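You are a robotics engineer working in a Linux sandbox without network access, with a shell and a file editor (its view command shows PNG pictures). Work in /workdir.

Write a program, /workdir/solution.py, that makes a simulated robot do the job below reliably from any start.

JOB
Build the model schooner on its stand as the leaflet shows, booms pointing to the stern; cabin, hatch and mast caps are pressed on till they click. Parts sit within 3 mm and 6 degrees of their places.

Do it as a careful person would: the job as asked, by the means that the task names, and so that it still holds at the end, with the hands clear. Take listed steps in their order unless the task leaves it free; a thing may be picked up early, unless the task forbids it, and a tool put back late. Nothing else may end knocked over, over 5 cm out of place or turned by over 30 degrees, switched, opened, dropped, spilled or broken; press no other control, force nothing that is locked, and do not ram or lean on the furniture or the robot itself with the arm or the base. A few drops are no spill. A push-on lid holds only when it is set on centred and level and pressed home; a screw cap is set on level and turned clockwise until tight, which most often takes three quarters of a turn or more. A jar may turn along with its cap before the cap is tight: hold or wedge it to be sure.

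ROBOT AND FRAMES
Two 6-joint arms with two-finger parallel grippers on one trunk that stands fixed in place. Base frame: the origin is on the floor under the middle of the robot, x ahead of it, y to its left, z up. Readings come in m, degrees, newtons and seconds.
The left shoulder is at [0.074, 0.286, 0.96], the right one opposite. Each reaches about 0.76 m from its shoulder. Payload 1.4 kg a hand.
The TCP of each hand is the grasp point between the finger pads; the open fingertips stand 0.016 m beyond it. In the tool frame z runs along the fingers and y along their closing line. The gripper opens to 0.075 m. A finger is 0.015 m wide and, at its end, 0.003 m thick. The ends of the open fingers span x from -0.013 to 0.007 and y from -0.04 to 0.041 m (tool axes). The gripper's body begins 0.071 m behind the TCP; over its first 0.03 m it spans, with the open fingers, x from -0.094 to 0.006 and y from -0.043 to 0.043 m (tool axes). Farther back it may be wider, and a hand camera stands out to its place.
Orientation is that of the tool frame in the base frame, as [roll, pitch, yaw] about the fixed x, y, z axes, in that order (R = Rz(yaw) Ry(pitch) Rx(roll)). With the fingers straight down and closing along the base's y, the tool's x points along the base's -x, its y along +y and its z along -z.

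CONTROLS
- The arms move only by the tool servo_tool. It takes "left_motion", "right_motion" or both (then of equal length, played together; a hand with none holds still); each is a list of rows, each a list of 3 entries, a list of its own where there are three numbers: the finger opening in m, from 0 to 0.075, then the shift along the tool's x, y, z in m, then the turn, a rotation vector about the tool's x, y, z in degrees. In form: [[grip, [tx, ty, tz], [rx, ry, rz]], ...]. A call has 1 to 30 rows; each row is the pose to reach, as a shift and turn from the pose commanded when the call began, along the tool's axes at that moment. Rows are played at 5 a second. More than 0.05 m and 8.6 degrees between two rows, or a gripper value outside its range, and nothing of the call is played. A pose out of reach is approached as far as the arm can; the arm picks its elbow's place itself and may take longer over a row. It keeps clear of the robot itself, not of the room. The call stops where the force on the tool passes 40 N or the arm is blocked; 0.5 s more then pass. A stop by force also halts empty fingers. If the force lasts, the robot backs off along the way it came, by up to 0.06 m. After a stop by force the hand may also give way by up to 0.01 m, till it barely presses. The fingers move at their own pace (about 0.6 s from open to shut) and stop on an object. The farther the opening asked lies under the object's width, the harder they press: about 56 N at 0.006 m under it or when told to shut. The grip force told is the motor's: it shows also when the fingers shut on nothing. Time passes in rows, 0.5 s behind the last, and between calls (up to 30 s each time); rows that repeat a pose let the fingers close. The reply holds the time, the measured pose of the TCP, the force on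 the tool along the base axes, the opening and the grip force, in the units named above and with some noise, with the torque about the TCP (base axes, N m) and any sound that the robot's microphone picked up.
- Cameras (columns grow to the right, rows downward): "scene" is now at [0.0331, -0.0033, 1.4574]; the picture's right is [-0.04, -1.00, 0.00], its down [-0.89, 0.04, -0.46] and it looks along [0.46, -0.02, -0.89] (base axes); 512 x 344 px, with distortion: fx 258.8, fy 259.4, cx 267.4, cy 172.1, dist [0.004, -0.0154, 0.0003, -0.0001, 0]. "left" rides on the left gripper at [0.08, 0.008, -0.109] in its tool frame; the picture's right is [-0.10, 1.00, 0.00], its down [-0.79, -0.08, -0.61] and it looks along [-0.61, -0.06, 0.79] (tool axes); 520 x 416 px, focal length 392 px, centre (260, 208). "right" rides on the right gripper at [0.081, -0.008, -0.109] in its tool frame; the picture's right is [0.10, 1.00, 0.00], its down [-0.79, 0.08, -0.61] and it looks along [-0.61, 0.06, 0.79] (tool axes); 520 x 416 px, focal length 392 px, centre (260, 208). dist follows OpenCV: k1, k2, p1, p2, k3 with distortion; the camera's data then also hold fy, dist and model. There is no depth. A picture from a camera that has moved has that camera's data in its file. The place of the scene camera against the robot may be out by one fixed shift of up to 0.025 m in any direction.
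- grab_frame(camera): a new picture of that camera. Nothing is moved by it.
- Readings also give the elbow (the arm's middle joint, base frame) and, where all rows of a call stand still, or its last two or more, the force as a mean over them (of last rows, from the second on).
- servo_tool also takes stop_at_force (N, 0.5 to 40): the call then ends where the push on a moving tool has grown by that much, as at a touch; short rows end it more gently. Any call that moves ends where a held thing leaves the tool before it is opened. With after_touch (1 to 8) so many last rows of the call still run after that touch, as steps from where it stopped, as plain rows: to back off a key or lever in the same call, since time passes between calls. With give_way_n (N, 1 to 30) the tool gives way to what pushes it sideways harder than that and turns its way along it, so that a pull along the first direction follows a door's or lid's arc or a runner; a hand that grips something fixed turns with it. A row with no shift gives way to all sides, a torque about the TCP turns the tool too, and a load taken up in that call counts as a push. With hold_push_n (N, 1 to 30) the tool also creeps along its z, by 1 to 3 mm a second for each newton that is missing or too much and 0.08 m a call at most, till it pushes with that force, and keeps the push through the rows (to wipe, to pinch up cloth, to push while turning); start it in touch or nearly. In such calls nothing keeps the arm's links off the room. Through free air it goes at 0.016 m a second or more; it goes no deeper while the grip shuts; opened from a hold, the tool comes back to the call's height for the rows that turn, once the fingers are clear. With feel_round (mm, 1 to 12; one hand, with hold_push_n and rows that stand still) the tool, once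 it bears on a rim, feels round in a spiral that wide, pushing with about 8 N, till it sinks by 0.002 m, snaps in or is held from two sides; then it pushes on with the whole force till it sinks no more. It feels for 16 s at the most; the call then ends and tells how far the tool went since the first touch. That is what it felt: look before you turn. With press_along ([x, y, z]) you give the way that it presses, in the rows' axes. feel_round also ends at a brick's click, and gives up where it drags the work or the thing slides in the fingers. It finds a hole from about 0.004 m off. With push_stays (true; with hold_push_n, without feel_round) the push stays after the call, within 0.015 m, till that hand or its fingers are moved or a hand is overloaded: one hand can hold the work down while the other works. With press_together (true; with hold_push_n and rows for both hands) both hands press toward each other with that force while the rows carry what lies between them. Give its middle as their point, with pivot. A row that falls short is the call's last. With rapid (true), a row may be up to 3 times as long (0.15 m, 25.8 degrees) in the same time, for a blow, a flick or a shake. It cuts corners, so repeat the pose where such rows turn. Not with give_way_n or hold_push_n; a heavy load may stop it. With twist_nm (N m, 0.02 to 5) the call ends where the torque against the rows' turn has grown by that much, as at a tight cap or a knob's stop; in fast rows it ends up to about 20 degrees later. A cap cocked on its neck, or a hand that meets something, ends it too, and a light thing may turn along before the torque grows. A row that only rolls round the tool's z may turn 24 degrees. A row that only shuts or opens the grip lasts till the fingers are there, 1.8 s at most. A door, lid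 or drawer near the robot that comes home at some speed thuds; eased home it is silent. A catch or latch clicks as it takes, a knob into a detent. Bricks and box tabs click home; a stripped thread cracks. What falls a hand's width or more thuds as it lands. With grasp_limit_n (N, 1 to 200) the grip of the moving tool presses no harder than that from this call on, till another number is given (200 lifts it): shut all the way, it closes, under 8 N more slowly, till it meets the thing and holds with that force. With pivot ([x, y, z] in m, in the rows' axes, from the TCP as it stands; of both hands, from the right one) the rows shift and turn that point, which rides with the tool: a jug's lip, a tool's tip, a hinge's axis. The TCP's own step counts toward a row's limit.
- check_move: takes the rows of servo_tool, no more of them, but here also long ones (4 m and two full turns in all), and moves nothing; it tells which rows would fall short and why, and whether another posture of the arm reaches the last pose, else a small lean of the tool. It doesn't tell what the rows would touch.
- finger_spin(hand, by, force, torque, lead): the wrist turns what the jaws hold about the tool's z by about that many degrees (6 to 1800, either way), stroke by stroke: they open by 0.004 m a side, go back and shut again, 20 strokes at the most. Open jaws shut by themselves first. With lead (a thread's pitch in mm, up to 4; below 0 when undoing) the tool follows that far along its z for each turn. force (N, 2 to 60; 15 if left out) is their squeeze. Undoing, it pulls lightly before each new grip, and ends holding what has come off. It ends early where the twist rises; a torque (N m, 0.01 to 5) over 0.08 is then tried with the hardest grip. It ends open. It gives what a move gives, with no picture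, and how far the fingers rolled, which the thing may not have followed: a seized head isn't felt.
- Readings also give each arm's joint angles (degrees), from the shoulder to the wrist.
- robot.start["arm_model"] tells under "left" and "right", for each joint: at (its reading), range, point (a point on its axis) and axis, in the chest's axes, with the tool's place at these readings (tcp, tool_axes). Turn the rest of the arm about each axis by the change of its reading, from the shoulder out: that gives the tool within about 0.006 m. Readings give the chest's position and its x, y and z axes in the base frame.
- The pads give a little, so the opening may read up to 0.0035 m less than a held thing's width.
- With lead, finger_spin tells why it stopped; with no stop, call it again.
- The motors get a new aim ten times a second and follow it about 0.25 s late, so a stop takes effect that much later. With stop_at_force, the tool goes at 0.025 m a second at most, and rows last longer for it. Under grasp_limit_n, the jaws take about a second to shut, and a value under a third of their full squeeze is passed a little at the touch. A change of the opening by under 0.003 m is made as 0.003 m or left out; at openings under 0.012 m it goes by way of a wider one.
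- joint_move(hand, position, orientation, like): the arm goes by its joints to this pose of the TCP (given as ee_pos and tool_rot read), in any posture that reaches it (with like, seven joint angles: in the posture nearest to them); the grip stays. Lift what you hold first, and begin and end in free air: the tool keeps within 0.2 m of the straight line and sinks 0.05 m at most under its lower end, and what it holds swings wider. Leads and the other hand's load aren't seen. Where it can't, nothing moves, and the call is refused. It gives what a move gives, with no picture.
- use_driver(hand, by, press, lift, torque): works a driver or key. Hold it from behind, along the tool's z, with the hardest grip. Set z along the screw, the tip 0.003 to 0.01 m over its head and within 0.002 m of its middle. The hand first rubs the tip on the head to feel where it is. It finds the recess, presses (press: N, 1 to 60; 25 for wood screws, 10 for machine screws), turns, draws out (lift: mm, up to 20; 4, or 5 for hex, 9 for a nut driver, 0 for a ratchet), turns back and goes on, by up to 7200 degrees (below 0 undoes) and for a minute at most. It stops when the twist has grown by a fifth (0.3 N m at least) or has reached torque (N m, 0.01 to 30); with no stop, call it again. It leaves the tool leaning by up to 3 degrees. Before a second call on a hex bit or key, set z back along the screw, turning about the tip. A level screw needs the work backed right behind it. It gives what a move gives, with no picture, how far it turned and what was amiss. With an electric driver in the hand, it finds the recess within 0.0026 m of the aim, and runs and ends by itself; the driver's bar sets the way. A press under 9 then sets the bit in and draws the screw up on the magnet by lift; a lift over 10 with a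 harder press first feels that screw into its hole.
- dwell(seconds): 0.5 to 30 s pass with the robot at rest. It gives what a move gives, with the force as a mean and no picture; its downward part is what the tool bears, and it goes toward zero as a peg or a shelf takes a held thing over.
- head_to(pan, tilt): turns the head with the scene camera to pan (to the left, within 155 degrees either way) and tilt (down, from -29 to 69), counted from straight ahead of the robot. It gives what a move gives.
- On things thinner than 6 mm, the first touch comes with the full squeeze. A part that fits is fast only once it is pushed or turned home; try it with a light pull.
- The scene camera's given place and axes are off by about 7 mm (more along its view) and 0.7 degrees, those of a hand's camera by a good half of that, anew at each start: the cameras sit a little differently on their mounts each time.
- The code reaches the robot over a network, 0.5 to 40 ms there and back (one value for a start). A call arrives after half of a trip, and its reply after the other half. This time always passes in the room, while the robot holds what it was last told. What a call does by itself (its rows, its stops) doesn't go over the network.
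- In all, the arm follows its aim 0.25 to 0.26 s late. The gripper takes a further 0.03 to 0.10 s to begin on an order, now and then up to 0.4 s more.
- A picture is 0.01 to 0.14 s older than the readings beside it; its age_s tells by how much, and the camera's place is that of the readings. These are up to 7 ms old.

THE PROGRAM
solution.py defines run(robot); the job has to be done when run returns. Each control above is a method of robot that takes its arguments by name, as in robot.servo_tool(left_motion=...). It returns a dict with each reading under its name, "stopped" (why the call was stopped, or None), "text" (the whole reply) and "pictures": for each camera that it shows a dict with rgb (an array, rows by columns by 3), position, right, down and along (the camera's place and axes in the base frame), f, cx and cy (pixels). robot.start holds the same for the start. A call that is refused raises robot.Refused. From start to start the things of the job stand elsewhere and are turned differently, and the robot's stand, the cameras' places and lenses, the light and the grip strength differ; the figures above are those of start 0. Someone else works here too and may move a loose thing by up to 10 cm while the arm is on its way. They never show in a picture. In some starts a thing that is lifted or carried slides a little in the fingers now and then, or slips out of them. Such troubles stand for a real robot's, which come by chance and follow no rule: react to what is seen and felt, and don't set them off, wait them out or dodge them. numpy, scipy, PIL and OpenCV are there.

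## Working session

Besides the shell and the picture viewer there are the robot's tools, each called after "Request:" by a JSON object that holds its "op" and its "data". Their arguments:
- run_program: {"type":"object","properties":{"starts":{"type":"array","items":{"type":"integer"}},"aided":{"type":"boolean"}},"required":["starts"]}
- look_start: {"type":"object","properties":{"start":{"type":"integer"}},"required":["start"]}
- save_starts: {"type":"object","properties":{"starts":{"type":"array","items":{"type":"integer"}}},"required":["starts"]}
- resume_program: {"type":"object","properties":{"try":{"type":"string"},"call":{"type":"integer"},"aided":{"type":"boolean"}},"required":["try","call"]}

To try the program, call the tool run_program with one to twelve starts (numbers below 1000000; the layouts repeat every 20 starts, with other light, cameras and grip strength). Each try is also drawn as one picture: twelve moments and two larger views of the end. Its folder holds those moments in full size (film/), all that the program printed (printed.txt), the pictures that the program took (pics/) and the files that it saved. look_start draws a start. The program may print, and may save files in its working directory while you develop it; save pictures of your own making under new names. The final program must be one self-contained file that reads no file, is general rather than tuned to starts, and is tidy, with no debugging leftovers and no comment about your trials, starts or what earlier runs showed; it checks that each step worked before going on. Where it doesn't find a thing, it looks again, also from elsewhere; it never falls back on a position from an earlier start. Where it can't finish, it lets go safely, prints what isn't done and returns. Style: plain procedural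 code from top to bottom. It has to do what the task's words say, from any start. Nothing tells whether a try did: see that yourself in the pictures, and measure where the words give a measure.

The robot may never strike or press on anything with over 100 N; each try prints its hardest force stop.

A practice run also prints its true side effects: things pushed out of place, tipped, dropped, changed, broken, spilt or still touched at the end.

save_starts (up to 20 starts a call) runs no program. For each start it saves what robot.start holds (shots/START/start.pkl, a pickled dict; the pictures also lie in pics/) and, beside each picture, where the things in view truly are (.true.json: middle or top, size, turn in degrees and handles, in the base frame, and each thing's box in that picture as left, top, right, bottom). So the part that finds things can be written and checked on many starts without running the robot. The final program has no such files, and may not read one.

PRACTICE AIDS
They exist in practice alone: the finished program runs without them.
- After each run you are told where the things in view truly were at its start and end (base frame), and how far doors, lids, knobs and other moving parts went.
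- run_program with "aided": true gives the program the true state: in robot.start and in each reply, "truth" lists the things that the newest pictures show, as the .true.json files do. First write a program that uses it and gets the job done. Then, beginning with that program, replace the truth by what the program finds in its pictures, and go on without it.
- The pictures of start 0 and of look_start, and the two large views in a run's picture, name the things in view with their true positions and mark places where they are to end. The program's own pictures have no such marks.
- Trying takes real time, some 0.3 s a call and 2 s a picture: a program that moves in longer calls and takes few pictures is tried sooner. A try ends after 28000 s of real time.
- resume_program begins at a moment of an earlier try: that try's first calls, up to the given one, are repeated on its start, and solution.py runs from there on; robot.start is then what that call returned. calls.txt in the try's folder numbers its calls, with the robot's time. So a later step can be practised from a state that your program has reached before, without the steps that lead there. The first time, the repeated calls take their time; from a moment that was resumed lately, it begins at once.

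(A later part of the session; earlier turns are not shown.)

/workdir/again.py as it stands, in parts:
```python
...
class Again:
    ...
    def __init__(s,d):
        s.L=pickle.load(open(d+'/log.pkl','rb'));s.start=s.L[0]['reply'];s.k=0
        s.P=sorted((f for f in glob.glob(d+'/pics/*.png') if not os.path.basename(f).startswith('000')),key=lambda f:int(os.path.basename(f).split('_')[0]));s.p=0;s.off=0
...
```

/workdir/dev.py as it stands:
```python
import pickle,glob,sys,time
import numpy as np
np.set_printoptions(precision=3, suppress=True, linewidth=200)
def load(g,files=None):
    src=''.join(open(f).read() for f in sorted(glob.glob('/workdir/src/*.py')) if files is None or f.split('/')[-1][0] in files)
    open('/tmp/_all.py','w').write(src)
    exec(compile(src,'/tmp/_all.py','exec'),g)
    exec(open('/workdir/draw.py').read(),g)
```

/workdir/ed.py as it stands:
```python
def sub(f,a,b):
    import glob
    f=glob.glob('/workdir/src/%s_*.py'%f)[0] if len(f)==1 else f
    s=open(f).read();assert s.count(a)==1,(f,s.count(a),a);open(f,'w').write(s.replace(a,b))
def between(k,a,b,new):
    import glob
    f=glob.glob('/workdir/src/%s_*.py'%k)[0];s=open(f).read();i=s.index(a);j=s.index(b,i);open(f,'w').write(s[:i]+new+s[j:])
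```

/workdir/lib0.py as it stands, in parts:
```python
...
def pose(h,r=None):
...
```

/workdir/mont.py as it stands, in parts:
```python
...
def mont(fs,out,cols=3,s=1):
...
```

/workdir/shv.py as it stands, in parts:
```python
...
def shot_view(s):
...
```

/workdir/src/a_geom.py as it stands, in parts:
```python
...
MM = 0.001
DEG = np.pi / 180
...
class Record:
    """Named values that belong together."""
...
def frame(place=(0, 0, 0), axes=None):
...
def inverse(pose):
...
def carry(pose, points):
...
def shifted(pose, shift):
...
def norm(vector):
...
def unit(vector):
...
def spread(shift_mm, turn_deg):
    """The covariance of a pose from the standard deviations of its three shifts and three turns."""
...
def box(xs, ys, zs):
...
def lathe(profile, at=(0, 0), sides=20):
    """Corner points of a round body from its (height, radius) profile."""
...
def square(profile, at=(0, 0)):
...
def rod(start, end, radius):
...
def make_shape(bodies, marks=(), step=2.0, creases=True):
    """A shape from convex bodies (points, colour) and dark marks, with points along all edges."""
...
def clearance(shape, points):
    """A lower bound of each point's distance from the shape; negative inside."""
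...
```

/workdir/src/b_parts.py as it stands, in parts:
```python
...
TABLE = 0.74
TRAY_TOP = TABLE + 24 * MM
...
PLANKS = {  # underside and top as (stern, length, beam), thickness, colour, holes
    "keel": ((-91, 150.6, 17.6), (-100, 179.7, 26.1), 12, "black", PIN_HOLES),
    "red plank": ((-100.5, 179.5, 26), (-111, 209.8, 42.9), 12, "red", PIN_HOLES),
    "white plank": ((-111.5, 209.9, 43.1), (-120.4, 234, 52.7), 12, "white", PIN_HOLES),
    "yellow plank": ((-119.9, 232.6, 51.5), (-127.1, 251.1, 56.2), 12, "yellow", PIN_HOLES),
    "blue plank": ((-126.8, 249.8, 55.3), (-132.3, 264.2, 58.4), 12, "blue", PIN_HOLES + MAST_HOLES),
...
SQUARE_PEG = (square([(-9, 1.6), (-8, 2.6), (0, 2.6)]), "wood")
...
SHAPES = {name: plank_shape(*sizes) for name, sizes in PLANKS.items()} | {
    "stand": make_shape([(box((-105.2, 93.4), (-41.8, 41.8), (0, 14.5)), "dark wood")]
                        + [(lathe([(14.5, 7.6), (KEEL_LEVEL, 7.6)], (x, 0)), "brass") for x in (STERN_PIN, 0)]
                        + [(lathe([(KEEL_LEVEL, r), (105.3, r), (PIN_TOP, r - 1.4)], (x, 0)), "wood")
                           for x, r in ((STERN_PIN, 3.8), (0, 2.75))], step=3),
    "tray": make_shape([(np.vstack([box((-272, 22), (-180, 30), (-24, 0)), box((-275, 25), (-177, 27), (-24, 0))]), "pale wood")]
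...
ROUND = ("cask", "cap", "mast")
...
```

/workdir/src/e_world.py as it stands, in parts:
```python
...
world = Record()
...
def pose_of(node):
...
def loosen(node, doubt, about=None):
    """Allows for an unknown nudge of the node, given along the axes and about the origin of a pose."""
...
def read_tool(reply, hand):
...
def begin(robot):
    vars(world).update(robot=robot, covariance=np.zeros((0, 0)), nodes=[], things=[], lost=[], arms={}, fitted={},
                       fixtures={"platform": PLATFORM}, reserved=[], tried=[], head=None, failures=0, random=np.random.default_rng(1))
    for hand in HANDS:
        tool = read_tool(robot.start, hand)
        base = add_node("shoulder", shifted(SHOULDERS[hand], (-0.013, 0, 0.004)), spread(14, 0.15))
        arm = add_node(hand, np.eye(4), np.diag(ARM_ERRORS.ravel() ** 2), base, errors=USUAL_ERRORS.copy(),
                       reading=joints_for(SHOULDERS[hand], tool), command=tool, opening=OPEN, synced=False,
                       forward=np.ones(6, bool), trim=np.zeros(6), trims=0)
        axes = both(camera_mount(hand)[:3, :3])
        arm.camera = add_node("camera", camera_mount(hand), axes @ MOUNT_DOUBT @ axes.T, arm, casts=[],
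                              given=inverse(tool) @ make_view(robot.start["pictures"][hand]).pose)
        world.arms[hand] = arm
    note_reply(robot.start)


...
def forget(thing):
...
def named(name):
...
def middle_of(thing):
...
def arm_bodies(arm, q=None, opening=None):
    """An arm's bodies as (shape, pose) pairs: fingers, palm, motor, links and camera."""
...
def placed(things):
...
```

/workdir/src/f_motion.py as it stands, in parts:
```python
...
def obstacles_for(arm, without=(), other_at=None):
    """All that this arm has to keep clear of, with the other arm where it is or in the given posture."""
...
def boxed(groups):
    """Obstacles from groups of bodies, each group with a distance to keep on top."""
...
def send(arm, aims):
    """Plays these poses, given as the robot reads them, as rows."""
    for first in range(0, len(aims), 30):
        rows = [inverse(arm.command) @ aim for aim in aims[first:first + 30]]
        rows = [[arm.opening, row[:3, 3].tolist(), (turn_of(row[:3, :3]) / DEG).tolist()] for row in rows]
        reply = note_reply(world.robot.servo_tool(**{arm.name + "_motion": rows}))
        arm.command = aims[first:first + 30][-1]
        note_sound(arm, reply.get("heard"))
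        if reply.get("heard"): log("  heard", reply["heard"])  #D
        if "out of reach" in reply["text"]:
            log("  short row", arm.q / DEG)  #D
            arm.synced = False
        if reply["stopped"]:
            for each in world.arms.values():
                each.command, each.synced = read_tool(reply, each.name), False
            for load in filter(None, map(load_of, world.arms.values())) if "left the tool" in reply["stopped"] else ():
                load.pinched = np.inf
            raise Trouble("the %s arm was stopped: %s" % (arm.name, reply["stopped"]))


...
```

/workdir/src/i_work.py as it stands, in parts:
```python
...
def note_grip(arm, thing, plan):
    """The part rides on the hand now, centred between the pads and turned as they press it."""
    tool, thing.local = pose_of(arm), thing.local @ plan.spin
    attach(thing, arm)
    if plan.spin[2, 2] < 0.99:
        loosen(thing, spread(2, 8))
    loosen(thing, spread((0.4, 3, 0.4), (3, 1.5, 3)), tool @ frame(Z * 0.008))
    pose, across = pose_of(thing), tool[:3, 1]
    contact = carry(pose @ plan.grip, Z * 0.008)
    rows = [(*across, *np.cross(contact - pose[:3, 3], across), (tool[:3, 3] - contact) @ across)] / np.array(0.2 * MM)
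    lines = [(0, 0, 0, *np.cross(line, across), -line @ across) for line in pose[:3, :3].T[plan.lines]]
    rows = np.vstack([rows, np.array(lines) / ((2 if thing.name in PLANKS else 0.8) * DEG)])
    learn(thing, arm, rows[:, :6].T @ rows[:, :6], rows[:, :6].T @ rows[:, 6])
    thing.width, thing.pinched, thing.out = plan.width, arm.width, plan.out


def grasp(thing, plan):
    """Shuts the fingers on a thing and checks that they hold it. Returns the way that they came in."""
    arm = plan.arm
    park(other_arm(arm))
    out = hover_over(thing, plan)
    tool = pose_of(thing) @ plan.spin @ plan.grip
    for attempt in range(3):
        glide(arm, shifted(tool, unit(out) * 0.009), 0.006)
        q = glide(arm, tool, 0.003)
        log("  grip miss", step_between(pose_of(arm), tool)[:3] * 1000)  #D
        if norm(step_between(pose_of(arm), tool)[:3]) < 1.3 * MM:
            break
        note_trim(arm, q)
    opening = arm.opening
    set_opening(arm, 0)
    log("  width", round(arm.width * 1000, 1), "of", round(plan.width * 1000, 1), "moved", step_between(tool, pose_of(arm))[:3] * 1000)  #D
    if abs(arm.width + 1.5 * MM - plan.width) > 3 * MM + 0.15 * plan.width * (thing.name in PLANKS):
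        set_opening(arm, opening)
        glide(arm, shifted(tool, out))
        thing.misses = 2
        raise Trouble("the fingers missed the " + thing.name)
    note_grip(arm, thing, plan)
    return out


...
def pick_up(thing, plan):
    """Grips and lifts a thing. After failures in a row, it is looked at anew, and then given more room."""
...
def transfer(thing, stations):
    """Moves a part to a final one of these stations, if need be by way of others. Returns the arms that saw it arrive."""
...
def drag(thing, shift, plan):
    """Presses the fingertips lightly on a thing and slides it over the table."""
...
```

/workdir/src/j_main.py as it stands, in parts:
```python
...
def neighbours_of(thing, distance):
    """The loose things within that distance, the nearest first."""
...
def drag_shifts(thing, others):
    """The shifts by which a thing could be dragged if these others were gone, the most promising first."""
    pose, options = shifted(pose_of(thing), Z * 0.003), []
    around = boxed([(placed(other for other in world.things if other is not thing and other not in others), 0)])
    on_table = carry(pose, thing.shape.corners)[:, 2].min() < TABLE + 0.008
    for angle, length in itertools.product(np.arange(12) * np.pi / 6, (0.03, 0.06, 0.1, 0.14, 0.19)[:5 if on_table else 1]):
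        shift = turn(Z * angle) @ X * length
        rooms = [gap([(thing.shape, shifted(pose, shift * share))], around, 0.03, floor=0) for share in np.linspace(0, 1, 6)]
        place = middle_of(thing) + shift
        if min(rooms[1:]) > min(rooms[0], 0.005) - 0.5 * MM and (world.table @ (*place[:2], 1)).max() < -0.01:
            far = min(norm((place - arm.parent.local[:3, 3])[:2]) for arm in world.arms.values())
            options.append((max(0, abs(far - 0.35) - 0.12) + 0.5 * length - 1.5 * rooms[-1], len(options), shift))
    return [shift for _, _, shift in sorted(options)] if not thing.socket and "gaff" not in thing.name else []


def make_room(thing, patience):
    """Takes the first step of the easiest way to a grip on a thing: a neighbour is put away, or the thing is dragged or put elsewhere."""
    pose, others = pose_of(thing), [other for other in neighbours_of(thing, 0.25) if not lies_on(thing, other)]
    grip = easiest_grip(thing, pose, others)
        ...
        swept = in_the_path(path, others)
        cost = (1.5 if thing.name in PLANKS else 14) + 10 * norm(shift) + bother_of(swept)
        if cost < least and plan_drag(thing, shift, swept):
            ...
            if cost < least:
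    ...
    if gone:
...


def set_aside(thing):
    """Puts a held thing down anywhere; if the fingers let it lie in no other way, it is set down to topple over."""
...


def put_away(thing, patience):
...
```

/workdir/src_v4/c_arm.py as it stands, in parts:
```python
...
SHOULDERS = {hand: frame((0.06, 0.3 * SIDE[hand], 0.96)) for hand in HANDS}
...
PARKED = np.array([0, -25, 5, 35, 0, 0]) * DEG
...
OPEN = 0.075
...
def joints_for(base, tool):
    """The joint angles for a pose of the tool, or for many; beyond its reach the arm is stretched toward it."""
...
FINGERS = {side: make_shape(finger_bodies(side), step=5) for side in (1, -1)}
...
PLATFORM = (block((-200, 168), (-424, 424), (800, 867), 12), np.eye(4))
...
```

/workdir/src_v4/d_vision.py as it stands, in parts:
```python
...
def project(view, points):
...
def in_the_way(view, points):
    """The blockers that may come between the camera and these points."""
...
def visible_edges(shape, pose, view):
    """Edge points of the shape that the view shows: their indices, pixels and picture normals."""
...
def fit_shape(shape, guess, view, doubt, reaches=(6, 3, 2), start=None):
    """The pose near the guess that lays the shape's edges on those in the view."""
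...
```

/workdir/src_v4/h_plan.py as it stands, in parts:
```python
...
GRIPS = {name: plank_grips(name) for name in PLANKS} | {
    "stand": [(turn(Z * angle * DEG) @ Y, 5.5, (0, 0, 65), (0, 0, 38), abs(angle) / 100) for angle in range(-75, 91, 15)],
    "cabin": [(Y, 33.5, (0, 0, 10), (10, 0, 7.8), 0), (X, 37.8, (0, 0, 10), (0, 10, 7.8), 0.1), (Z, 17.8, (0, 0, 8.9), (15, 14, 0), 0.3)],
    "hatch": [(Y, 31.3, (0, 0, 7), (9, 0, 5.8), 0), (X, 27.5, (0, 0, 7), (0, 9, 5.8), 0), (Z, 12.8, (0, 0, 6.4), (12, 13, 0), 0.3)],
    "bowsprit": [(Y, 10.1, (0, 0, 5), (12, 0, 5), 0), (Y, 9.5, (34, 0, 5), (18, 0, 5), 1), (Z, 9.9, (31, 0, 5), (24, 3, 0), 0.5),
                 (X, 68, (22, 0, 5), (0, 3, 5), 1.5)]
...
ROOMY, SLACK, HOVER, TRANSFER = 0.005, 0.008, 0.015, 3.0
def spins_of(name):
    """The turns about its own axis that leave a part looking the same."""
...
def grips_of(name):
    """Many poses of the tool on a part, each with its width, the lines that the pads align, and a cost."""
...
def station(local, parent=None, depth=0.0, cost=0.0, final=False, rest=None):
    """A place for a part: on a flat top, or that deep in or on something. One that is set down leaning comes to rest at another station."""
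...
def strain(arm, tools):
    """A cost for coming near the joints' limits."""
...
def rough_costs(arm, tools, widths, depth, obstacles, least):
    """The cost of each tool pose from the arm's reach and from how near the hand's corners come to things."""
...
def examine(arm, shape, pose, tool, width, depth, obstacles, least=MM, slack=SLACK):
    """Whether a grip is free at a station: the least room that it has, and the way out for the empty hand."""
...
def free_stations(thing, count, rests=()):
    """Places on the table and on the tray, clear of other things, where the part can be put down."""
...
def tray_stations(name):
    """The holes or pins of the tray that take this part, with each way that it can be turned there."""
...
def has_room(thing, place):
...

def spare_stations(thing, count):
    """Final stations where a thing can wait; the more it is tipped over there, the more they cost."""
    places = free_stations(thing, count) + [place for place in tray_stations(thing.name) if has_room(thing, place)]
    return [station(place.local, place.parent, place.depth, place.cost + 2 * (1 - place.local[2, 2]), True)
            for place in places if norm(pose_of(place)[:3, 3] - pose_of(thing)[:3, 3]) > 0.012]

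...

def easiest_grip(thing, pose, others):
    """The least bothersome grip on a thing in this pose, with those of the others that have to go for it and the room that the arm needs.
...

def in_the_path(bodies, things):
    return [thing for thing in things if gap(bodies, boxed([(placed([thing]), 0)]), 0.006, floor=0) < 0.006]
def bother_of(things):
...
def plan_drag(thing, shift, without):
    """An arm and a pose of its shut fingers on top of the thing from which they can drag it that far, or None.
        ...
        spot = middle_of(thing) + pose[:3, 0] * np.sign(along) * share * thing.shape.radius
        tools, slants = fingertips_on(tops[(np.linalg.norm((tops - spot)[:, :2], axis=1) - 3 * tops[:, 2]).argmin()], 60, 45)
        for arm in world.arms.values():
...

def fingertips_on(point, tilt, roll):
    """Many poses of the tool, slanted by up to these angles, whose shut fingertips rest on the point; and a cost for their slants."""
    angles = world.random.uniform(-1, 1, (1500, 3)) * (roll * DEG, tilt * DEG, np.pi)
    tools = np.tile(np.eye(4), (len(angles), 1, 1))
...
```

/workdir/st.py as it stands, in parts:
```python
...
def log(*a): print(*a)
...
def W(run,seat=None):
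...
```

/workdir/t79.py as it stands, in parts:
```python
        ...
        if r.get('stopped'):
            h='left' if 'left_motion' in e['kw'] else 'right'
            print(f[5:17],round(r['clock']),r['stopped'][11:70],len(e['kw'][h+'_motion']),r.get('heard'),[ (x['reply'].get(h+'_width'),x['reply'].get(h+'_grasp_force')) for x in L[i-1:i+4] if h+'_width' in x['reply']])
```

```bash
cd /workdir; export OMP_NUM_THREADS=1 OPENBLAS_NUM_THREADS=1; cat > t82.py <<'E'
from st import *
import re,os
for f in sorted(glob.glob('runs/01[567]*/printed.txt')):
    T=open(f).read();d=os.path.dirname(f)
    if 'dragged' not in T or not os.path.exists(d+'/log.pkl'): continue
    L=[l for l in pickle.load(open(d+'/log.pkl','rb')) if l['call']=='servo_tool']
    for m in re.finditer(r'touch (\w+).*\n(?:.*slipped.*\n)?\s*(\d+)\s+touched (\[.*\])\n\s*\d+\s+dragged (\[.*?\])',T):
        l=min(L,key=lambda l:abs(l['reply']['clock']-int(m[2])));h='left' if 'left_motion' in l['kw'] else 'right';P=read_tool(l['reply'],h)
        print(d[5:8],d[-3:],m[1],'slope y %3.0f z %3.0f x %3.0f'%tuple(np.degrees(np.arcsin(P[2,[1,2,0]]))),'r %.2f'%norm((P[:3,3]-SHOULDERS[h][:3,3])[:2]),re.sub(' +',' ',m[3]+m[4]))
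E
python t82.py;  tail -1 /tmp/again.txt | cut -c1-100
```

```text
015 140 deck slope y  11 z -78 x   6 r 0.18 [-0.8 -1.4 1.5][ 89.3 -36.7 -2.1]
015 141 white slope y   4 z -58 x -31 r 0.60 [ 2.6 -0.2 1.7][-12.6 28.8 -0.9]
015 141 white slope y   2 z -59 x -31 r 0.59 [2.1 0.5 0.9][-1.9 63.8 -0.4]
015 141 white slope y  18 z -72 x  -3 r 0.58 [1.6 0.1 2.4][-24.8 22.7 -1.8]
015 141 white slope y  -3 z -62 x -28 r 0.57 [ 1.5 -0.8 -0.2][12.4 27.5 0. ]
015 141 white slope y   4 z -61 x -29 r 0.58 [ 1.2 -0.6 -0.1][ 1.8 -88.8 0.1]
015 141 white slope y -16 z -72 x   9 r 0.58 [1.8 0.2 2.4][-0.4 29.7 -1.3]
015 141 white slope y -13 z -65 x -20 r 0.58 [2.3 0.4 1.2][-3.9 32.4 -0.6]
015 141 white slope y -16 z -71 x -10 r 0.57 [1.3 0.4 1. ][-0.1 29.5 -0.1]
015 141 white slope y -18 z -70 x   6 r 0.58 [3.5 0.3 2.1][ 10.4 -30.5 -0.3]
015 141 white slope y  18 z -68 x  11 r 0.58 [1.8 0.2 3.2][-1.7 30.6 -0.9]
015 142 helm slope y   1 z -39 x -51 r 0.54 [ 1.1 -0.7 -1.1][ 34.9 -43.4 -13.8]
015 142 helm slope y -15 z -44 x -42 r 0.54 [ 0.4 -0.6 -0.6][ 35.6 -41.5 -12.5]
015 143 white slope y   5 z -85 x  -1 r 0.54 [0.6 0.6 3.1][-68.1 -24.6 -12.9]
015 147 hatch slope y  20 z -68 x  10 r 0.15 [2.6 0.4 2. ][11.8 97.9 -7.1]
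015 147 hatch slope y  -5 z -64 x  25 r 0.14 [0.1 0.2 4.2][ 8.8 101.7 -9.5]
015 148 helm slope y   2 z -85 x   4 r 0.37 [-0.2 -0.2 0.4][-38. -15.8 -4.4]
015 149 white slope y -13 z -71 x -13 r 0.55 [ 0.3 -0.4 1.4][-93.4 32.9 -6. ]
015 152 white slope y   8 z -39 x -50 r 0.68 [3.2 0.1 1.1][-60.5 -23.5 -4. ]
015 152 white slope y -10 z -53 x -35 r 0.63 [ 2.2 -0.4 2.2][-88.8 -33.1 -4.4]
015 156 bowspr slope y -16 z -53 x -32 r 0.61 [-0.5 -0.1 -0.7][-21.7 -31.4 -15.9]
015 156 bowspr slope y -20 z -50 x -32 r 0.61 [ 0.5 -0.6 -1.9][-21.3 -30.9 -14.6]
015 156 bowspr slope y  18 z -69 x -11 r 0.60 [ 0. -0.3 -2.4][-22.1 29.8 -12.8]
015 156 bowspr slope y -10 z -57 x -31 r 0.60 [ 0.1 -0.6 -3.6][ -9. -34.2 -12.2]
015 156 bowspr slope y -11 z -48 x -40 r 0.60 [ 1. -0.8 -0.6][-22.3 -34.4 -15.6]
015 157 white slope y   6 z -48 x -41 r 0.64 [1. 0.3 1.2][-83.9 33.8 -0.8]
015 157 white slope y -21 z -69 x  -5 r 0.59 [ 1.3 -0.1 2.7][-28.9 10.9 -1.3]
015 157 white slope y  -0 z -61 x -28 r 0.58 [ 0.7 -0.4 2. ][-24.4 57.6 -0.5]
015 157 white slope y -16 z -72 x  -7 r 0.57 [ 0.4 -0. 2.6][ 10.9 -31.8 -1.5]
015 157 white slope y  14 z -66 x -19 r 0.58 [2.2 0.7 2.1][-11. 30.4 -0.1]
015 157 white slope y  12 z -65 x -22 r 0.57 [0.4 0.1 2.4][-23.1 22.3 -0.2]
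015 157 white slope y   5 z -65 x -24 r 0.56 [0.3 0.1 2. ][ 22.1 -22.5 -0.7]
015 157 white slope y  14 z -65 x -20 r 0.57 [1.6 0.4 2.4][ 12.1 -29.4 -1. ]
015 157 white slope y  14 z -76 x   4 r 0.57 [-0.1 0. 2.7][ 11.7 -28.8 -0.9]
015 157 white slope y  11 z -63 x -24 r 0.58 [1.4 1.2 2.5][-22.6 59. -0.3]
016 160 deck slope y   1 z -77 x  13 r 0.18 [ 1.2 -0.1 2.9][29.5 0.7 -0.4]
016 160 deck slope y  -3 z -82 x   7 r 0.19 [ 0.2 -0.3 2.1][ 25.5 -14.1 0. ]
016 164 white slope y   3 z -65 x -25 r 0.58 [ 1.4 -1.1 1.6][-29.7 -16.1 -1.3]
016 165 white slope y  -5 z -60 x -30 r 0.59 [-1.7 -0.5 -1.4][-53.8 -30.1 -1.8]
016 166 helm slope y   1 z -89 x  -1 r 0.46 [ 0.6 -1.7 0.8][35.7 -2. -6.7]
016 175 helm slope y   0 z -90 x   0 r 0.42 [0.8 0.6 1.6][-38.3 25.4 -8.2]
016 175 helm slope y  -1 z -89 x   1 r 0.42 [ 0.6 -0.8 0.8][-40.2 2.3 -6.8]
016 175 white slope y   3 z -61 x -29 r 0.58 [-0.6 -0.1 -0.1][-57.1 29.2 -2.1]
017 180 deck slope y   2 z -81 x   9 r 0.18 [ 1.1 -0.1 2.1][28.6 -0.3 0.3]
017 180 bowspr slope y  -2 z -85 x  -5 r 0.33 [-1.4 1.6 0.9][34. -1.3 -2.8]
017 181 white slope y   2 z -52 x -38 r 0.60 [ 3. -0.9 3.1][-90. 51.2 -2.2]
017 186 white slope y   0 z -54 x -36 r 0.61 [ 0.6 0.4 -0.9][-103.6 0.2 -2.2]
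017 190 white slope y  -1 z -68 x -22 r 0.56 [0.9 0.6 1.8][-28.3 -15.4 -1.3]
017 193 white slope y -27 z -32 x -46 r 0.72 [ 4.4 -1.2 7.6][-67. -31.5 -20.4]
017 193 white slope y -47 z -41 x  12 r 0.72 [4. 0.8 7. ][-97.8 -50.3 -19.4]
017 193 white slope y  10 z -34 x -55 r 0.70 [4.5 0.7 2.7][-58.1 -31.8 -6.4]
017 193 helm slope y  -4 z -37 x -53 r 0.68 [ 2.8 1.5 -0.8][-95.9 47.8 -13. ]
017 193 helm slope y -19 z -38 x -46 r 0.68 [ 1.6 -2.3 0.8][-98.4 49.9 -13.9]
017 193 helm slope y  28 z -40 x -37 r 0.68 [ 2.9 0.1 -0.3][-93.6 45.2 -13.9]
017 193 helm slope y   8 z -37 x -52 r 0.68 [ 0.4 0.5 -0.2][-96. 45. -13.8]
017 198 white slope y  -1 z -46 x -44 r 0.64 [ 0.1 1.2 -0.4][-56.8 30.5 -3.6]
```

```bash
cd /workdir; export OMP_NUM_THREADS=1 OPENBLAS_NUM_THREADS=1; cat > e_tmp.py <<'E'
from ed import *
sub('e',"(-0.013, 0, 0.004)","(-0.005, 0, 0.003)")
between('h','def easiest_grip(','def in_the_path','''def snatches_of(thing, pose):
    """Grips from any side on a small part that lies in this pose; the pads then turn it as they will."""
    cloud, middle = carry(pose, thing.shape.cloud[::2]), carry(pose, np.array(GRIPS[thing.name][0][2]) * MM)
    tools, ground, height = fingertips_on(middle, 62, 35, 30000)[0], cloud[:, 2].min(), np.ptp(cloud[:, 2])
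    tools[:, :3, 3] = middle - tools[:, :3, :3] @ (MM, 0, 12 * MM)
    tools = tools[np.any([np.isfinite(rough_costs(arm, frame(Z * 0.012) @ tools, 0 * tools[:, 0, 0], 0, boxed([([PLATFORM], 0)]), 0))
                          for arm in world.arms.values()], 0)][:2000]
    points = (cloud - tools[:, None, :3, 3]) @ tools[:, :3, :3]
    spans = np.array([each[:, 1] * (clearance(FINGERS[1], each * (1, 0, 1) + Y * 2 * MM) < 3 * MM) for each in points])
    widths = np.ptp(spans, axis=1)
    tools[:, :3, 3] += tools[:, :3, 1] * (spans.max(1) - widths / 2)[:, None]
    tips = 2.3 * MM + abs(tools[:, 2, 1]) * (widths + SLACK + 0.005) / 2
    tools[:, 2, 3] = ground + tips - (tools[:, 2, :3] @ box((-5, 7), (0,), (16,)).T * MM).min(1)
    shallow = tips / (height * (0.45 if thing.name in ROUND else 0.7))
    keep = (shallow < 1) & (widths < OPEN - SLACK)
    return inverse(pose) @ tools[keep], widths[keep], np.zeros((keep.sum(), 3), bool), (5 + 5 * shallow ** 2 + 100 * widths)[keep]


def easiest_grip(thing, pose, others):
    """The least bothersome grip on a thing in this pose, with those of the others that have to go for it and the room that the arm needs."""
    depth, options = thing.socket.depth if thing.socket else 0, [Record(cost=np.inf, gone=[], bodies=[])]
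    sets = [vars(grips_of(thing.name)).values()] * len(spins_of(thing.name))
    sets += [snatches_of(thing, pose)] if thing.shape.radius < 0.04 and not depth else []
    spins = np.repeat([*spins_of(thing.name), np.eye(4)][:len(sets)], [len(poses) for poses, *_ in sets], 0)
    grips, widths, lines, own_costs = map(np.concatenate, zip(*sets))
    tools = pose @ spins @ grips
    for arm in world.arms.values():
        fixed = obstacles_for(arm, [thing, *others], PARKED)
        costs = rough_costs(arm, tools, widths, depth, fixed, MM) + own_costs / 2
        order = np.argsort(costs + 4 * world.random.random(len(costs)))[:min(300, np.isfinite(costs).sum())]
        examined = ((k, examine(arm, thing.shape, pose, tools[k], widths[k], depth, fixed)) for k in order)
        for k, found in itertools.islice(((k, found) for k, found in examined if found), 40):
            postures = [joints_for(arm.parent.local, shifted(tools[k], step)) for step in (0, found.out, Z * (depth + HOVER))]
            bodies = [body for q in postures for body in arm_bodies(arm, q, widths[k] + SLACK)]
            gone = in_the_path(bodies, others)
            options.append(Record(cost=costs[k] + bother_of(gone), gone=gone, bodies=bodies, arm=arm, spin=spins[k], out=found.out,
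                                  grip=grips[k], width=widths[k], lines=lines[k]))
    return min(options, key=lambda option: option.cost)


''')
sub('h','def fingertips_on(point, tilt, roll):','def fingertips_on(point, tilt, roll, count=3000):')
sub('h','world.random.uniform(-1, 1, (1500, 3)) * (roll','world.random.uniform(-1, 1, (count, 3)) * (roll')
sub('h',".argmin()], 60, 45)",".argmin()], 62, 25)")
sub('h','''def spare_stations(thing, count):
    """Final stations where a thing can wait; the more it is tipped over there, the more they cost."""
    places = free_stations(thing, count) + [place for place in tray_stations(thing.name) if has_room(thing, place)]
    return [station(place.local, place.parent, place.depth, place.cost + 2 * (1 - place.local[2, 2]), True)
''','''def remoteness(place):
    """How far a place is outside of the range in which an arm works best."""
    return max(0, abs(min(norm((place - arm.parent.local[:3, 3])[:2]) for arm in world.arms.values()) - 0.35) - 0.12)


def spare_stations(thing, count):
    """Final stations where a thing can wait; the more it is tipped over there, the more they cost."""
    places = free_stations(thing, count) + [place for place in tray_stations(thing.name) if has_room(thing, place)]
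    return [station(place.local, place.parent, place.depth, place.cost + 2 * (1 - place.local[2, 2]), True)
''')
sub('j','''            far = min(norm((place - arm.parent.local[:3, 3])[:2]) for arm in world.arms.values())
            options.append((max(0, abs(far - 0.35) - 0.12) + 0.5''','''            options.append((remoteness(place) + 0.5''')
between('j','        cost = (1.5 if thing.name in PLANKS else 14)','def set_aside','''        cost = (1.5 if thing.name in PLANKS else 8 if thing.name in ("cabin", "hatch") else 25) + 10 * norm(shift) + bother_of(swept)
        if cost < least and (plan := plan_drag(thing, shift, swept)):
            later = easiest_grip(thing, shifted(pose, shift), others)
            cost += later.cost - bother_of(set(swept) & set(later.gone))
            if cost < least:
                least, gone, room, pull = cost, swept, path + later.bodies, (shift, plan)
    log("  room", thing.name, round(least, 1), [other.name for other in gone], pull and pull[0] * 1000)  #D
    world.reserved = world.reserved + room if patience < 1 else room
    if gone:
        put_away(min(gone, key=lambda other: middle_of(other)[0]), patience)
    elif pull:
        drag(thing, *pull)
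    elif np.isfinite(least):
        log("snatch", thing.name, grip.arm.name, grip.lines, round(grip.width * 1000), np.arcsin((pose @ grip.spin @ grip.grip)[2, :3]) / DEG)  #D
        pick_up(thing, grip)
        if not grip.lines.any():
            bring_near(thing, pose[:3, :3])


def bring_near(thing, rest):
    """Sets a thing that is held anyhow down in a handy place, with the same side up as before, to be looked at anew."""
    world.reserved = []
    transfer(thing, [station(each.local, cost=each.cost + 30 * remoteness(each.local[:3, 3]), final=True)
                     for each in free_stations(thing, 120, [rest])])
    forget(thing)


''')
sub('i','''    if plan.spin[2, 2] < 0.99:
        loosen(thing, spread(2, 8))
''','''    if not plan.lines.any():
        loosen(thing, spread((2, 2, 0.5), (3, 3, 15)), frame(middle_of(thing)))
''')
sub('i',"np.array(lines) / ((2 if","np.reshape(lines, (-1, 7)) / ((2 if")
sub('i',"    if abs(arm.width + 1.5 * MM - plan.width) > 3 * MM + 0.15 * plan.width * (thing.name in PLANKS):\n","""    leeway_in_width = 3 * MM + plan.width * (0.15 if thing.name in PLANKS else 0 if plan.lines.any() else 0.7)
    if abs(arm.width + 1.5 * MM - plan.width) > leeway_in_width or arm.width < 0.2 * plan.width - MM:
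""")
E
python e_tmp.py; cat > t83.py <<'E'
from st import *
for run,seat in (('017_start184','helm'),('017_start193','helm'),('017_start187','hatch'),('v/dry/24.pkl',None),('v/dry/33.pkl',None)):
  for dx in (0,.008):
    W(run,seat);t=named(seat or 'helm')[0]
    if seat=='hatch':
        for n in world.nodes:
            if n.parent is None: n.local=shifted(n.local,X*dx)
    else: t.local=shifted(t.local,X*dx*2)
    P=pose_of(t);t0=time.time();g=easiest_grip(t,P,neighbours_of(t,.25))
    print(run,dx,round(g.cost,1),[o.name for o in g.gone],*([g.arm.name,g.lines,round(g.width*1000),np.arcsin((P@g.spin@g.grip)[2,:3])/DEG] if g.cost<99 else []),round(time.time()-t0,1))
E
python t83.py;  tail -2 /tmp/again.txt | cut -c1-100
```

```text
017_start184 0 inf [] 0.8
017_start184 0.008 inf [] 0.1
017_start193 0 inf [] 0.2
017_start193 0.008 inf [] 0.1
017_start187 0 9.7 ['large gaff'] right [False False False] 36 [ 21.1 -16.6 -62.6] 1.2
017_start187 0.008 9.2 ['large gaff'] right [False False False] 35 [ 19.5 -17.  -63.6] 0.4
v/dry/24.pkl 0 13.9 ['mast'] right [False False False] 20 [ 17.1 -27.7 -56.6] 0.2
v/dry/24.pkl 0.008 inf [] 0.1
v/dry/33.pkl 0 inf [] 0.1
v/dry/33.pkl 0.008 inf [] 0.1
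```

```bash
cd /workdir; export OMP_NUM_THREADS=1 OPENBLAS_NUM_THREADS=1; cat > t84.py <<'E'
from st import *
for run,seat in (('017_start184','helm'),('017_start193','helm')):
    W(run,seat);t=named('helm')[0];P=pose_of(t);a=world.arms['right'];G,w,l,c=snatches_of(t,P);T=P@G
    print(len(G),'r',norm((middle_of(t)-a.parent.local[:3,3])[:2]),'reach',np.isfinite(strain(a,T)).sum(),'ground',carry(P,t.shape.cloud)[:,2].min(),np.ptp(carry(P,t.shape.cloud)[:,2]))
    out=[]
    for k,b in [*world.fixtures.items(),*[(o.name,(o.shape,pose_of(o))) for o in world.things if o is not t]]:
        out.append((k,int(np.isfinite(rough_costs(a,T,w,0,boxed([([b],0)]),MM)).sum())))
    print([o for o in out if o[1]<out[0][1]],out[0])
    ok=np.isfinite(rough_costs(a,T,w,0,boxed([([PLATFORM],0)]),MM));print(np.c_[np.arcsin(T[ok,2,:3])/DEG,w[ok]*1000,c[ok]][:8])
E
python t84.py; ps aux | grep again | head -2
```

```text
550 r 0.666245089371902 reach 549 ground 0.7383028730584091 0.014078510813862355
[] ('platform', 0)
[]
403 r 0.6796402896538382 reach 401 ground 0.7384169871841099 0.01538339184335391
[] ('platform', 0)
[]
agent     7124  0.0  0.0   4320  2632 ?        S    03:10   0:00 grep again
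```

```bash
cd /workdir; export OMP_NUM_THREADS=1 OPENBLAS_NUM_THREADS=1; python - <<'E'
from ed import *
sub('h','''    tools, ground, height = fingertips_on(middle, 62, 35, 30000)[0], cloud[:, 2].min(), np.ptp(cloud[:, 2])
''','''    tools = fingertips_on(middle, 62, 35, 30000)[0]
    ground = max(cloud[:, 2].min(), TRAY_TOP if middle[2] > TRAY_TOP else TABLE)
''')
sub('h',"tips / (height * (0.45","tips / ((cloud[:, 2].max() - ground) * (0.45")
E
python t84.py; python t83.py
```

```text
443 r 0.666245089371902 reach 442 ground 0.7383028730584091 0.014078510813862355
[('tray', 23), ('mast', 203), ('jib', 211), ('small gaff', 213), ('large gaff', 232)] ('platform', 271)
[[-44.5   6.8 -44.7  28.3   9.3]
 [-45.9   2.6 -43.9  29.    8.6]
 [-46.8  17.  -38.3  27.3  12.2]
 [-44.3 -18.4 -40.   24.8  12. ]
 [-42.5 -13.8 -44.2  26.5  10.9]
 [-46.2   5.6 -43.3  29.1   9.2]
 [-47.7  10.4 -40.4  27.8  10.2]
 [-42.  -16.  -43.6  26.3  11.6]]
347 r 0.6796402896538382 reach 346 ground 0.7384169871841099 0.01538339184335391
[('tray', 59), ('mast', 154), ('mast', 170), ('jib', 175), ('bowsprit', 178)] ('platform', 181)
[[-41.1 -15.3 -44.9  21.3   9.6]
 [-43.  -16.4 -42.4  19.7   9.5]
 [-47.2  -6.7 -42.1  19.    7.8]
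 [-39.9 -17.7 -44.8  20.1   9.9]
 [-41.4 -16.9 -43.8  19.1   9.5]
 [-46.   -4.2 -43.7  21.    7.8]
 [-43.1  15.8 -42.7  26.2  10.7]
 [-50.4  -4.4 -39.2  20.6   7.8]]
017_start184 0 17.6 ['jib', 'mast', 'large gaff'] right [False False False] 29 [-38.7  12.3 -48.7] 0.9
017_start184 0.008 inf [] 0.1
017_start193 0 6.1 [] right [False False False] 29 [-48.5   5.8 -41. ] 0.4
017_start193 0.008 12.1 ['mast'] right [False False False] 26 [-46.1  14.7 -40.2] 0.2
017_start187 0 9.7 ['large gaff'] right [False False False] 36 [ 21.1 -16.6 -62.6] 1.1
017_start187 0.008 9.2 ['large gaff'] right [False False False] 35 [ 19.5 -17.  -63.6] 0.4
v/dry/24.pkl 0 13.8 ['mast'] right [False False False] 20 [ 17.1 -27.7 -56.6] 0.2
v/dry/24.pkl 0.008 inf [] 0.2
v/dry/33.pkl 0 11.5 ['mast'] right [False False False] 21 [-47.9  12.1 -39.6] 0.3
v/dry/33.pkl 0.008 inf [] 0.1
```

```bash
cd /workdir; export OMP_NUM_THREADS=1 OPENBLAS_NUM_THREADS=1; python - <<'E'
from ed import *
sub('h',"fingertips_on(middle, 62, 35, 30000)[0]\n","fingertips_on(middle, 62, 35, 80000)[0]\n")
sub('h','''    tools = tools[np.any([np.isfinite(rough_costs(arm, frame(Z * 0.012) @ tools, 0 * tools[:, 0, 0], 0, boxed([([PLATFORM], 0)]), 0))
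                          for arm in world.arms.values()], 0)][:2000]
''','''    around, raised = boxed([([PLATFORM, *placed(named("tray"))], 0)]), frame(Z * 0.009) @ tools
    tools = tools[np.min([rough_costs(arm, raised, np.zeros(len(tools)), 0, around, 0) for arm in world.arms.values()], 0) < np.inf][:2000]
''')
E
python t83.py; grep -h "inspect helm" runs/017_start*/printed.txt | sed 's/  */ /g' | cut -c1-110; cat shv.py
```

```text
017_start184 0 16.0 ['jib', 'mast'] right [False False False] 25 [-41.2 -19.3 -42.6] 1.4
017_start184 0.008 17.9 ['mast', 'mast'] right [False False False] 22 [-44.5  21.4 -37.9] 0.4
017_start193 0 6.0 [] right [False False False] 29 [-49.3   5.4 -40.1] 0.8
017_start193 0.008 12.0 ['mast'] right [False False False] 27 [-47.6  14.  -39.1] 0.6
017_start187 0 inf [] 1.8
017_start187 0.008 inf [] 1.0
v/dry/24.pkl 0 11.6 ['mast'] right [False False False] 19 [-43.3  18.7 -40.8] 0.6
v/dry/24.pkl 0.008 inf [] 0.4
v/dry/33.pkl 0 11.3 ['mast'] right [False False False] 21 [-48.1  12.3 -39.3] 0.6
v/dry/33.pkl 0.008 15.3 ['mast', 'bowsprit'] right [False False False] 24 [-43.8  24.1 -36.5] 0.3
 388 inspect helm [568.9 6.8 746.7] #44 #45 helm 0.41/0.66/18 helm 0.43/0.68/15
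 354 inspect helm [418.5 -68.5 748.7] #40 #41 helm 0.52/0.68/20 helm 0.45/0.63/13
 321 inspect helm [ 703.8 -354.2 748.5] #38 #39 helm 0.38/0.64/16 helm 0.37/0.60/12
 363 inspect helm [ 585.4 -164. 748.6] #44 #45 helm 0.31/0.60/11 helm 0.27/0.51/6
 376 inspect helm [497.7 90.8 746.8] #46 #47 cask 0.22/0.49/1 cask 0.18/0.44/0
 393 inspect helm [512.1 94.9 747.1] #48 #49 cask 0.19/0.48/1 helm 0.31/0.41/-0
 417 inspect helm [ 654. -293.3 746.9] #50 #51 cask 0.28/0.40/2 cask 0.30/0.42/0
 507 inspect helm [ 585.7 -164.2 748.5] #68 #69 helm 0.28/0.52/8 helm 0.26/0.41/1
 518 inspect helm [ 654.7 -291.3 748.4] #70 #71 helm 0.09/0.07/-10 helm 0.04/0.03/-11
 534 inspect helm [479.8 69.9 748.4] #72 #73 helm 0.33/0.43/-0 helm 0.32/0.54/-1
 336 inspect helm [430.6 36.2 757.7] #40 #41 helm 0.38/0.66/16 helm 0.26/0.39/0
 317 inspect helm [489.7 -21.3 748.2] #38 #39 helm 0.36/0.61/14 helm 0.34/0.61/12
 397 inspect helm [307.8 -24.5 757.5] #42 #43 helm 0.39/0.63/15 helm 0.33/0.47/6
 355 inspect helm [406.7 -82.4 745.7] #40 #41 helm 0.44/0.72/20 helm 0.30/0.43/3
 314 inspect helm [ 725.7 -249.8 748.5] #38 #39 helm 0.42/0.70/17 helm 0.35/0.62/15
1623 inspect helm [ 726.7 -251.7 748.7] #217 #218 helm 0.38/0.66/15 helm 0.39/0.65/13
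1697 inspect helm [ 732.1 -256. 747.1] #225 #226 helm 0.35/0.64/15 helm 0.34/0.61/13
1828 inspect helm [ 731.5 -255.6 748.6] #237 #238 helm 0.41/0.69/18 helm 0.41/0.68/14
1892 inspect helm [ 734.4 -257.7 748.7] #244 #245 helm 0.31/0.60/11 helm 0.25/0.52/6
1961 inspect helm [ 735.3 -256.8 748.4] #260 #261 helm 0.42/0.69/17 helm 0.40/0.65/14
 385 inspect helm [ 540.8 -264.9 746.9] #44 #45 helm 0.48/0.71/21 helm 0.39/0.64/14
"""shv.py RUN scale cols n[:half] ...  -> v/a.png (overlay of the believed state on logged pictures)"""
import dev;dev.load(globals());from dev import *
from mont import mont
def shot_view(s):
    v=make_view(dict(rgb=s['rgb'] if s['rgb'].ndim==3 else cv2.imdecode(s['rgb'],1),f=s['focal'],cx=s['centre'][0]+.5,cy=s['centre'][1]+.5,position=s['pose'][:3,3],right=s['pose'][:3,0],down=s['pose'][:3,1],along=s['pose'][:3,2]))
    v.own=[]
    for h,(base,q,w) in s['arms'].items():
        b=arm_bodies(Record(parent=Record(local=base),name=h,q=q,width=w));v.own+=b[:3] if h==s['hand'] else b
    return v
def draw(s,scale,half=None,bare=False):
    v=shot_view(s);T=[(SHAPES[n],p,m) for n,p,m in s['things']];main=[t for t in T if t[2]] or T[:1]
    crop=None
    if half: c=np.clip(project(v,carry(main[0][1],main[0][0].centre*(.3 if main[0][0].radius>.04 else 1))),half,v.size-half);crop=(c[0]-half,c[1]-half,c[0]+half,c[1]+half)
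    im=overlay(v,[],scale,crop,flip=False);x0,y0=(int(crop[0]),int(crop[1])) if crop else (0,0)
    for t in ([] if bare else T):
        v.blockers=v.own+[u[:2] for u in T if u is not t]
        for p in (visible_edges(t[0],t[1],v).pixels-(x0,y0)+.5)*scale-.5: cv2.circle(im,(int(p[0]*8),int(p[1]*8)),7,(0,255,0) if t[2] else (255,0,255),-1,cv2.LINE_AA,3)
    if s['hand']!='scene': im=np.ascontiguousarray(im[::-1,::-1])
    cv2.putText(im,'%d %s %s'%(s['n'],s['what'],s['thing']),(3,12),0,.42,(0,255,255),1);return im
if __name__=='__main__':
    ims=[];scale=float(sys.argv[1]);cols=int(sys.argv[2])
    for a in sys.argv[3:]:
        if '_start' in a: S={s['n']:s for s in pickle.load(open('runs/'+a+'/shots.pkl','rb'))};continue
        n,*h=a.rstrip('b').split(':');ims.append(draw(S[int(n)],scale,int(h[0]) if h else None,a.endswith('b')))
    mont(ims,'v/a.png',cols)
```

```bash
cd /workdir; export OMP_NUM_THREADS=1 OPENBLAS_NUM_THREADS=1; python shv.py 3.2 6 017_start193 38:40b 38:40 39:40b 39:40 017_start188 38:40b 38:40 39:40b 39:40 017_start186 40:40b 40:40 41:40b 41:40 017_start180 44:40b 44:40 45:40b 45:40 017_start198 44:40b 44:40
```

```text
(no output)
```

View /workdir/v/a.png

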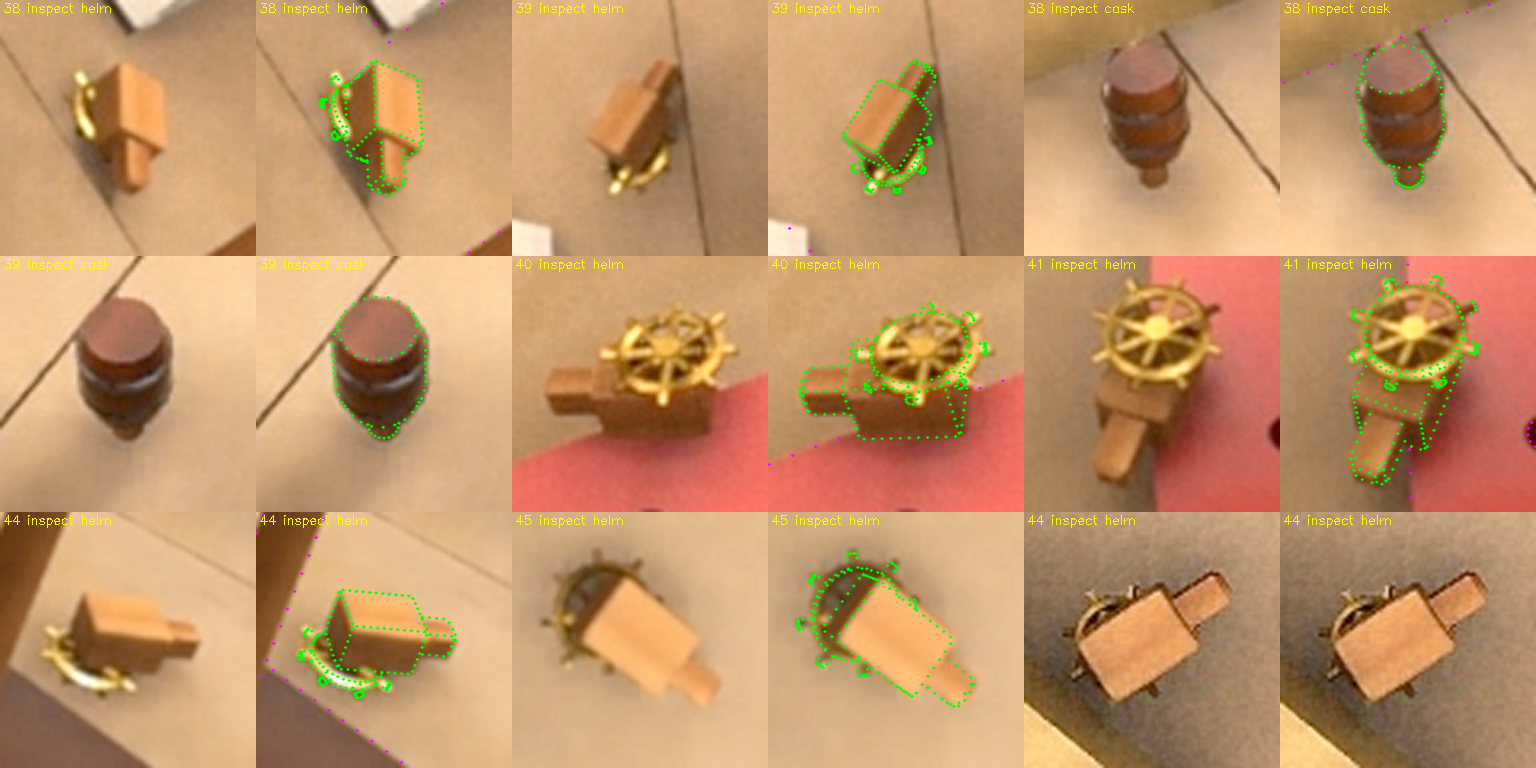

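```bash
cd /workdir; export OMP_NUM_THREADS=1 OPENBLAS_NUM_THREADS=1; cat > t85.py <<'E'
from shv import *
import os
def collect(name,most=60,runs='01[67]'):
    out=[]
    for f in sorted(glob.glob('runs/%s*/shots.pkl'%runs)):
        got=[]
        for s in pickle.load(open(f,'rb')):
            m=[t for t in s['things'] if t[2] and t[0]==name]
            if m and s['what'].split()[0] in('inspect','check','left','right','confirm'):
                v=shot_view(s);P=m[0][1];v.blockers=v.own+[(SHAPES[n],p) for n,p,k in s['things'] if not k]
                if norm(v.pose[:3,3]-P[:3,3])>.25: continue
                v.blockers=in_the_way(v,carry(P,SHAPES[name].corners));ft=fit_shape(SHAPES[name],P,v,spread(1,5),(3,2))
                if ft.support>.33 and ft.count>45: v.rgb=None;got.append((v,P,f[5:17],s['n'],s['what']))
        out+=[g for g in got if 'insp' in g[4]][:2]+[g for g in got if 'insp' not in g[4]][::5][:2]
    return out
if __name__=='__main__':
    D=collect('helm');print(len(D))
    def model(p):
        w,h,x,z,r,t,L,sr=p
        spokes=[(np.cos(a),np.sin(a)) for a in np.arange(4)*45*DEG]
        wheel=[(rod((x,-L*a,z-L*b),(x,L*a,z+L*b),sr),'brass') for a,b in spokes]
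        wheel.append((lathe([(x-t,r-.6*t),(x-.4*t,r),(x+.4*t,r),(x+t,r-.6*t)])[:,(2,1,0)]+(0,0,z),'brass'))
        s=make_shape([(square([(0,w),(h,w)]),'wood'),SQUARE_PEG,*wheel],step=1.5);s.shares*=np.where(s.owners<2,1,.5*(s.kinds==0));return s
    def score(sh):
        F=[]
        for v,P,*_ in D:
            d=spread(1.5,5);u=unit(v.pose[:3,3]-P[:3,3]);d[:3,:3]-=np.outer(u,u)*(1.4*MM)**2;F.append(fit_shape(sh,P,v,d,(3,2,2)).support)
        return np.mean(F)
    print('now',score(SHAPES['helm']))
    p=np.array([5.3,16,-7.4,12.5,8.3,.9,10.8,.8]);best=score(model(p))
    for st in(.5,.25):
        for k in (3,4,2,0,1,6,5,7,3,4,2):
            for sg in(1,-1):
                moved=False
                while True:
                    q=p.copy();q[k]+=sg*st*(.4 if k in(0,5,7) else 1);s=score(model(q))
                    if s<=best:break
                    p,best,moved=q,s,True
                if moved:break
        print(p.round(2).tolist(),best,flush=True)
E
time python t85.py; tail -3 /tmp/again.txt | cut -c1-100
```

```text
43
now 0.45954510159916906
[5.5, 16.5, -7.9, 12.5, 14.3, 0.9, 10.8, 0.8] 0.5415822809022139
[5.4, 16.5, -7.65, 12.25, 14.3, 1.0, 10.8, 0.8] 0.5429721142104702
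 691   seen [-0.2  0.3  7.5 -0.2  0.2  7.8]
 695   slipped red plank 0.73 0.85 [-0.7  0.1  0.1  0.3 -0.1 -0.6]
 695 
real	0m27.148s
user	0m25.446s
sys	0m0.418s
```

```bash
cd /workdir; export OMP_NUM_THREADS=1 OPENBLAS_NUM_THREADS=1; python - <<'E'
from ed import *
sub('t85.py',"F.append(fit_shape(sh,P,v,d,(3,2,2)).support)","f=fit_shape(sh,P,v,d,(3,2,2));F.append((f.support-.25)*f.count);v.f=f")
sub('t85.py',"        print(p.round(2).tolist(),best,flush=True)","""        print(p.round(2).tolist(),best,flush=True)
    sh=model(p);score(sh);print(np.mean([v.f.support for v,*_ in D]));ims=[]
    for v,*_ in D[::2][:21]:
        c=project(v,carry(v.f.pose,sh.centre)).astype(int);im=cv2.resize(cv2.getRectSubPix(v.image.clip(0,255).astype(np.uint8),(71,71),c.tolist()),None,fx=3,fy=3,interpolation=cv2.INTER_CUBIC)[...,::-1].copy()
        e=visible_edges(sh,v.f.pose,v)
        for q in (e.pixels[e.weights>0]-c+35.5)*3-.5: cv2.circle(im,(int(q[0]*8),int(q[1]*8)),6,(0,255,0),-1,cv2.LINE_AA,3)
        ims.append(im)
    mont(ims,'v/a.png',7)""")
E
python t85.py
```

```text
43
now 15.062588491387574
[5.5, 16.5, -7.4, 12.5, 7.3, 1.3, 10.8, 0.6] 15.831415793679732
[5.4, 16.5, -7.65, 12.5, 7.05, 1.4, 10.8, 0.7] 16.12091692311385
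0.491656656153025
```

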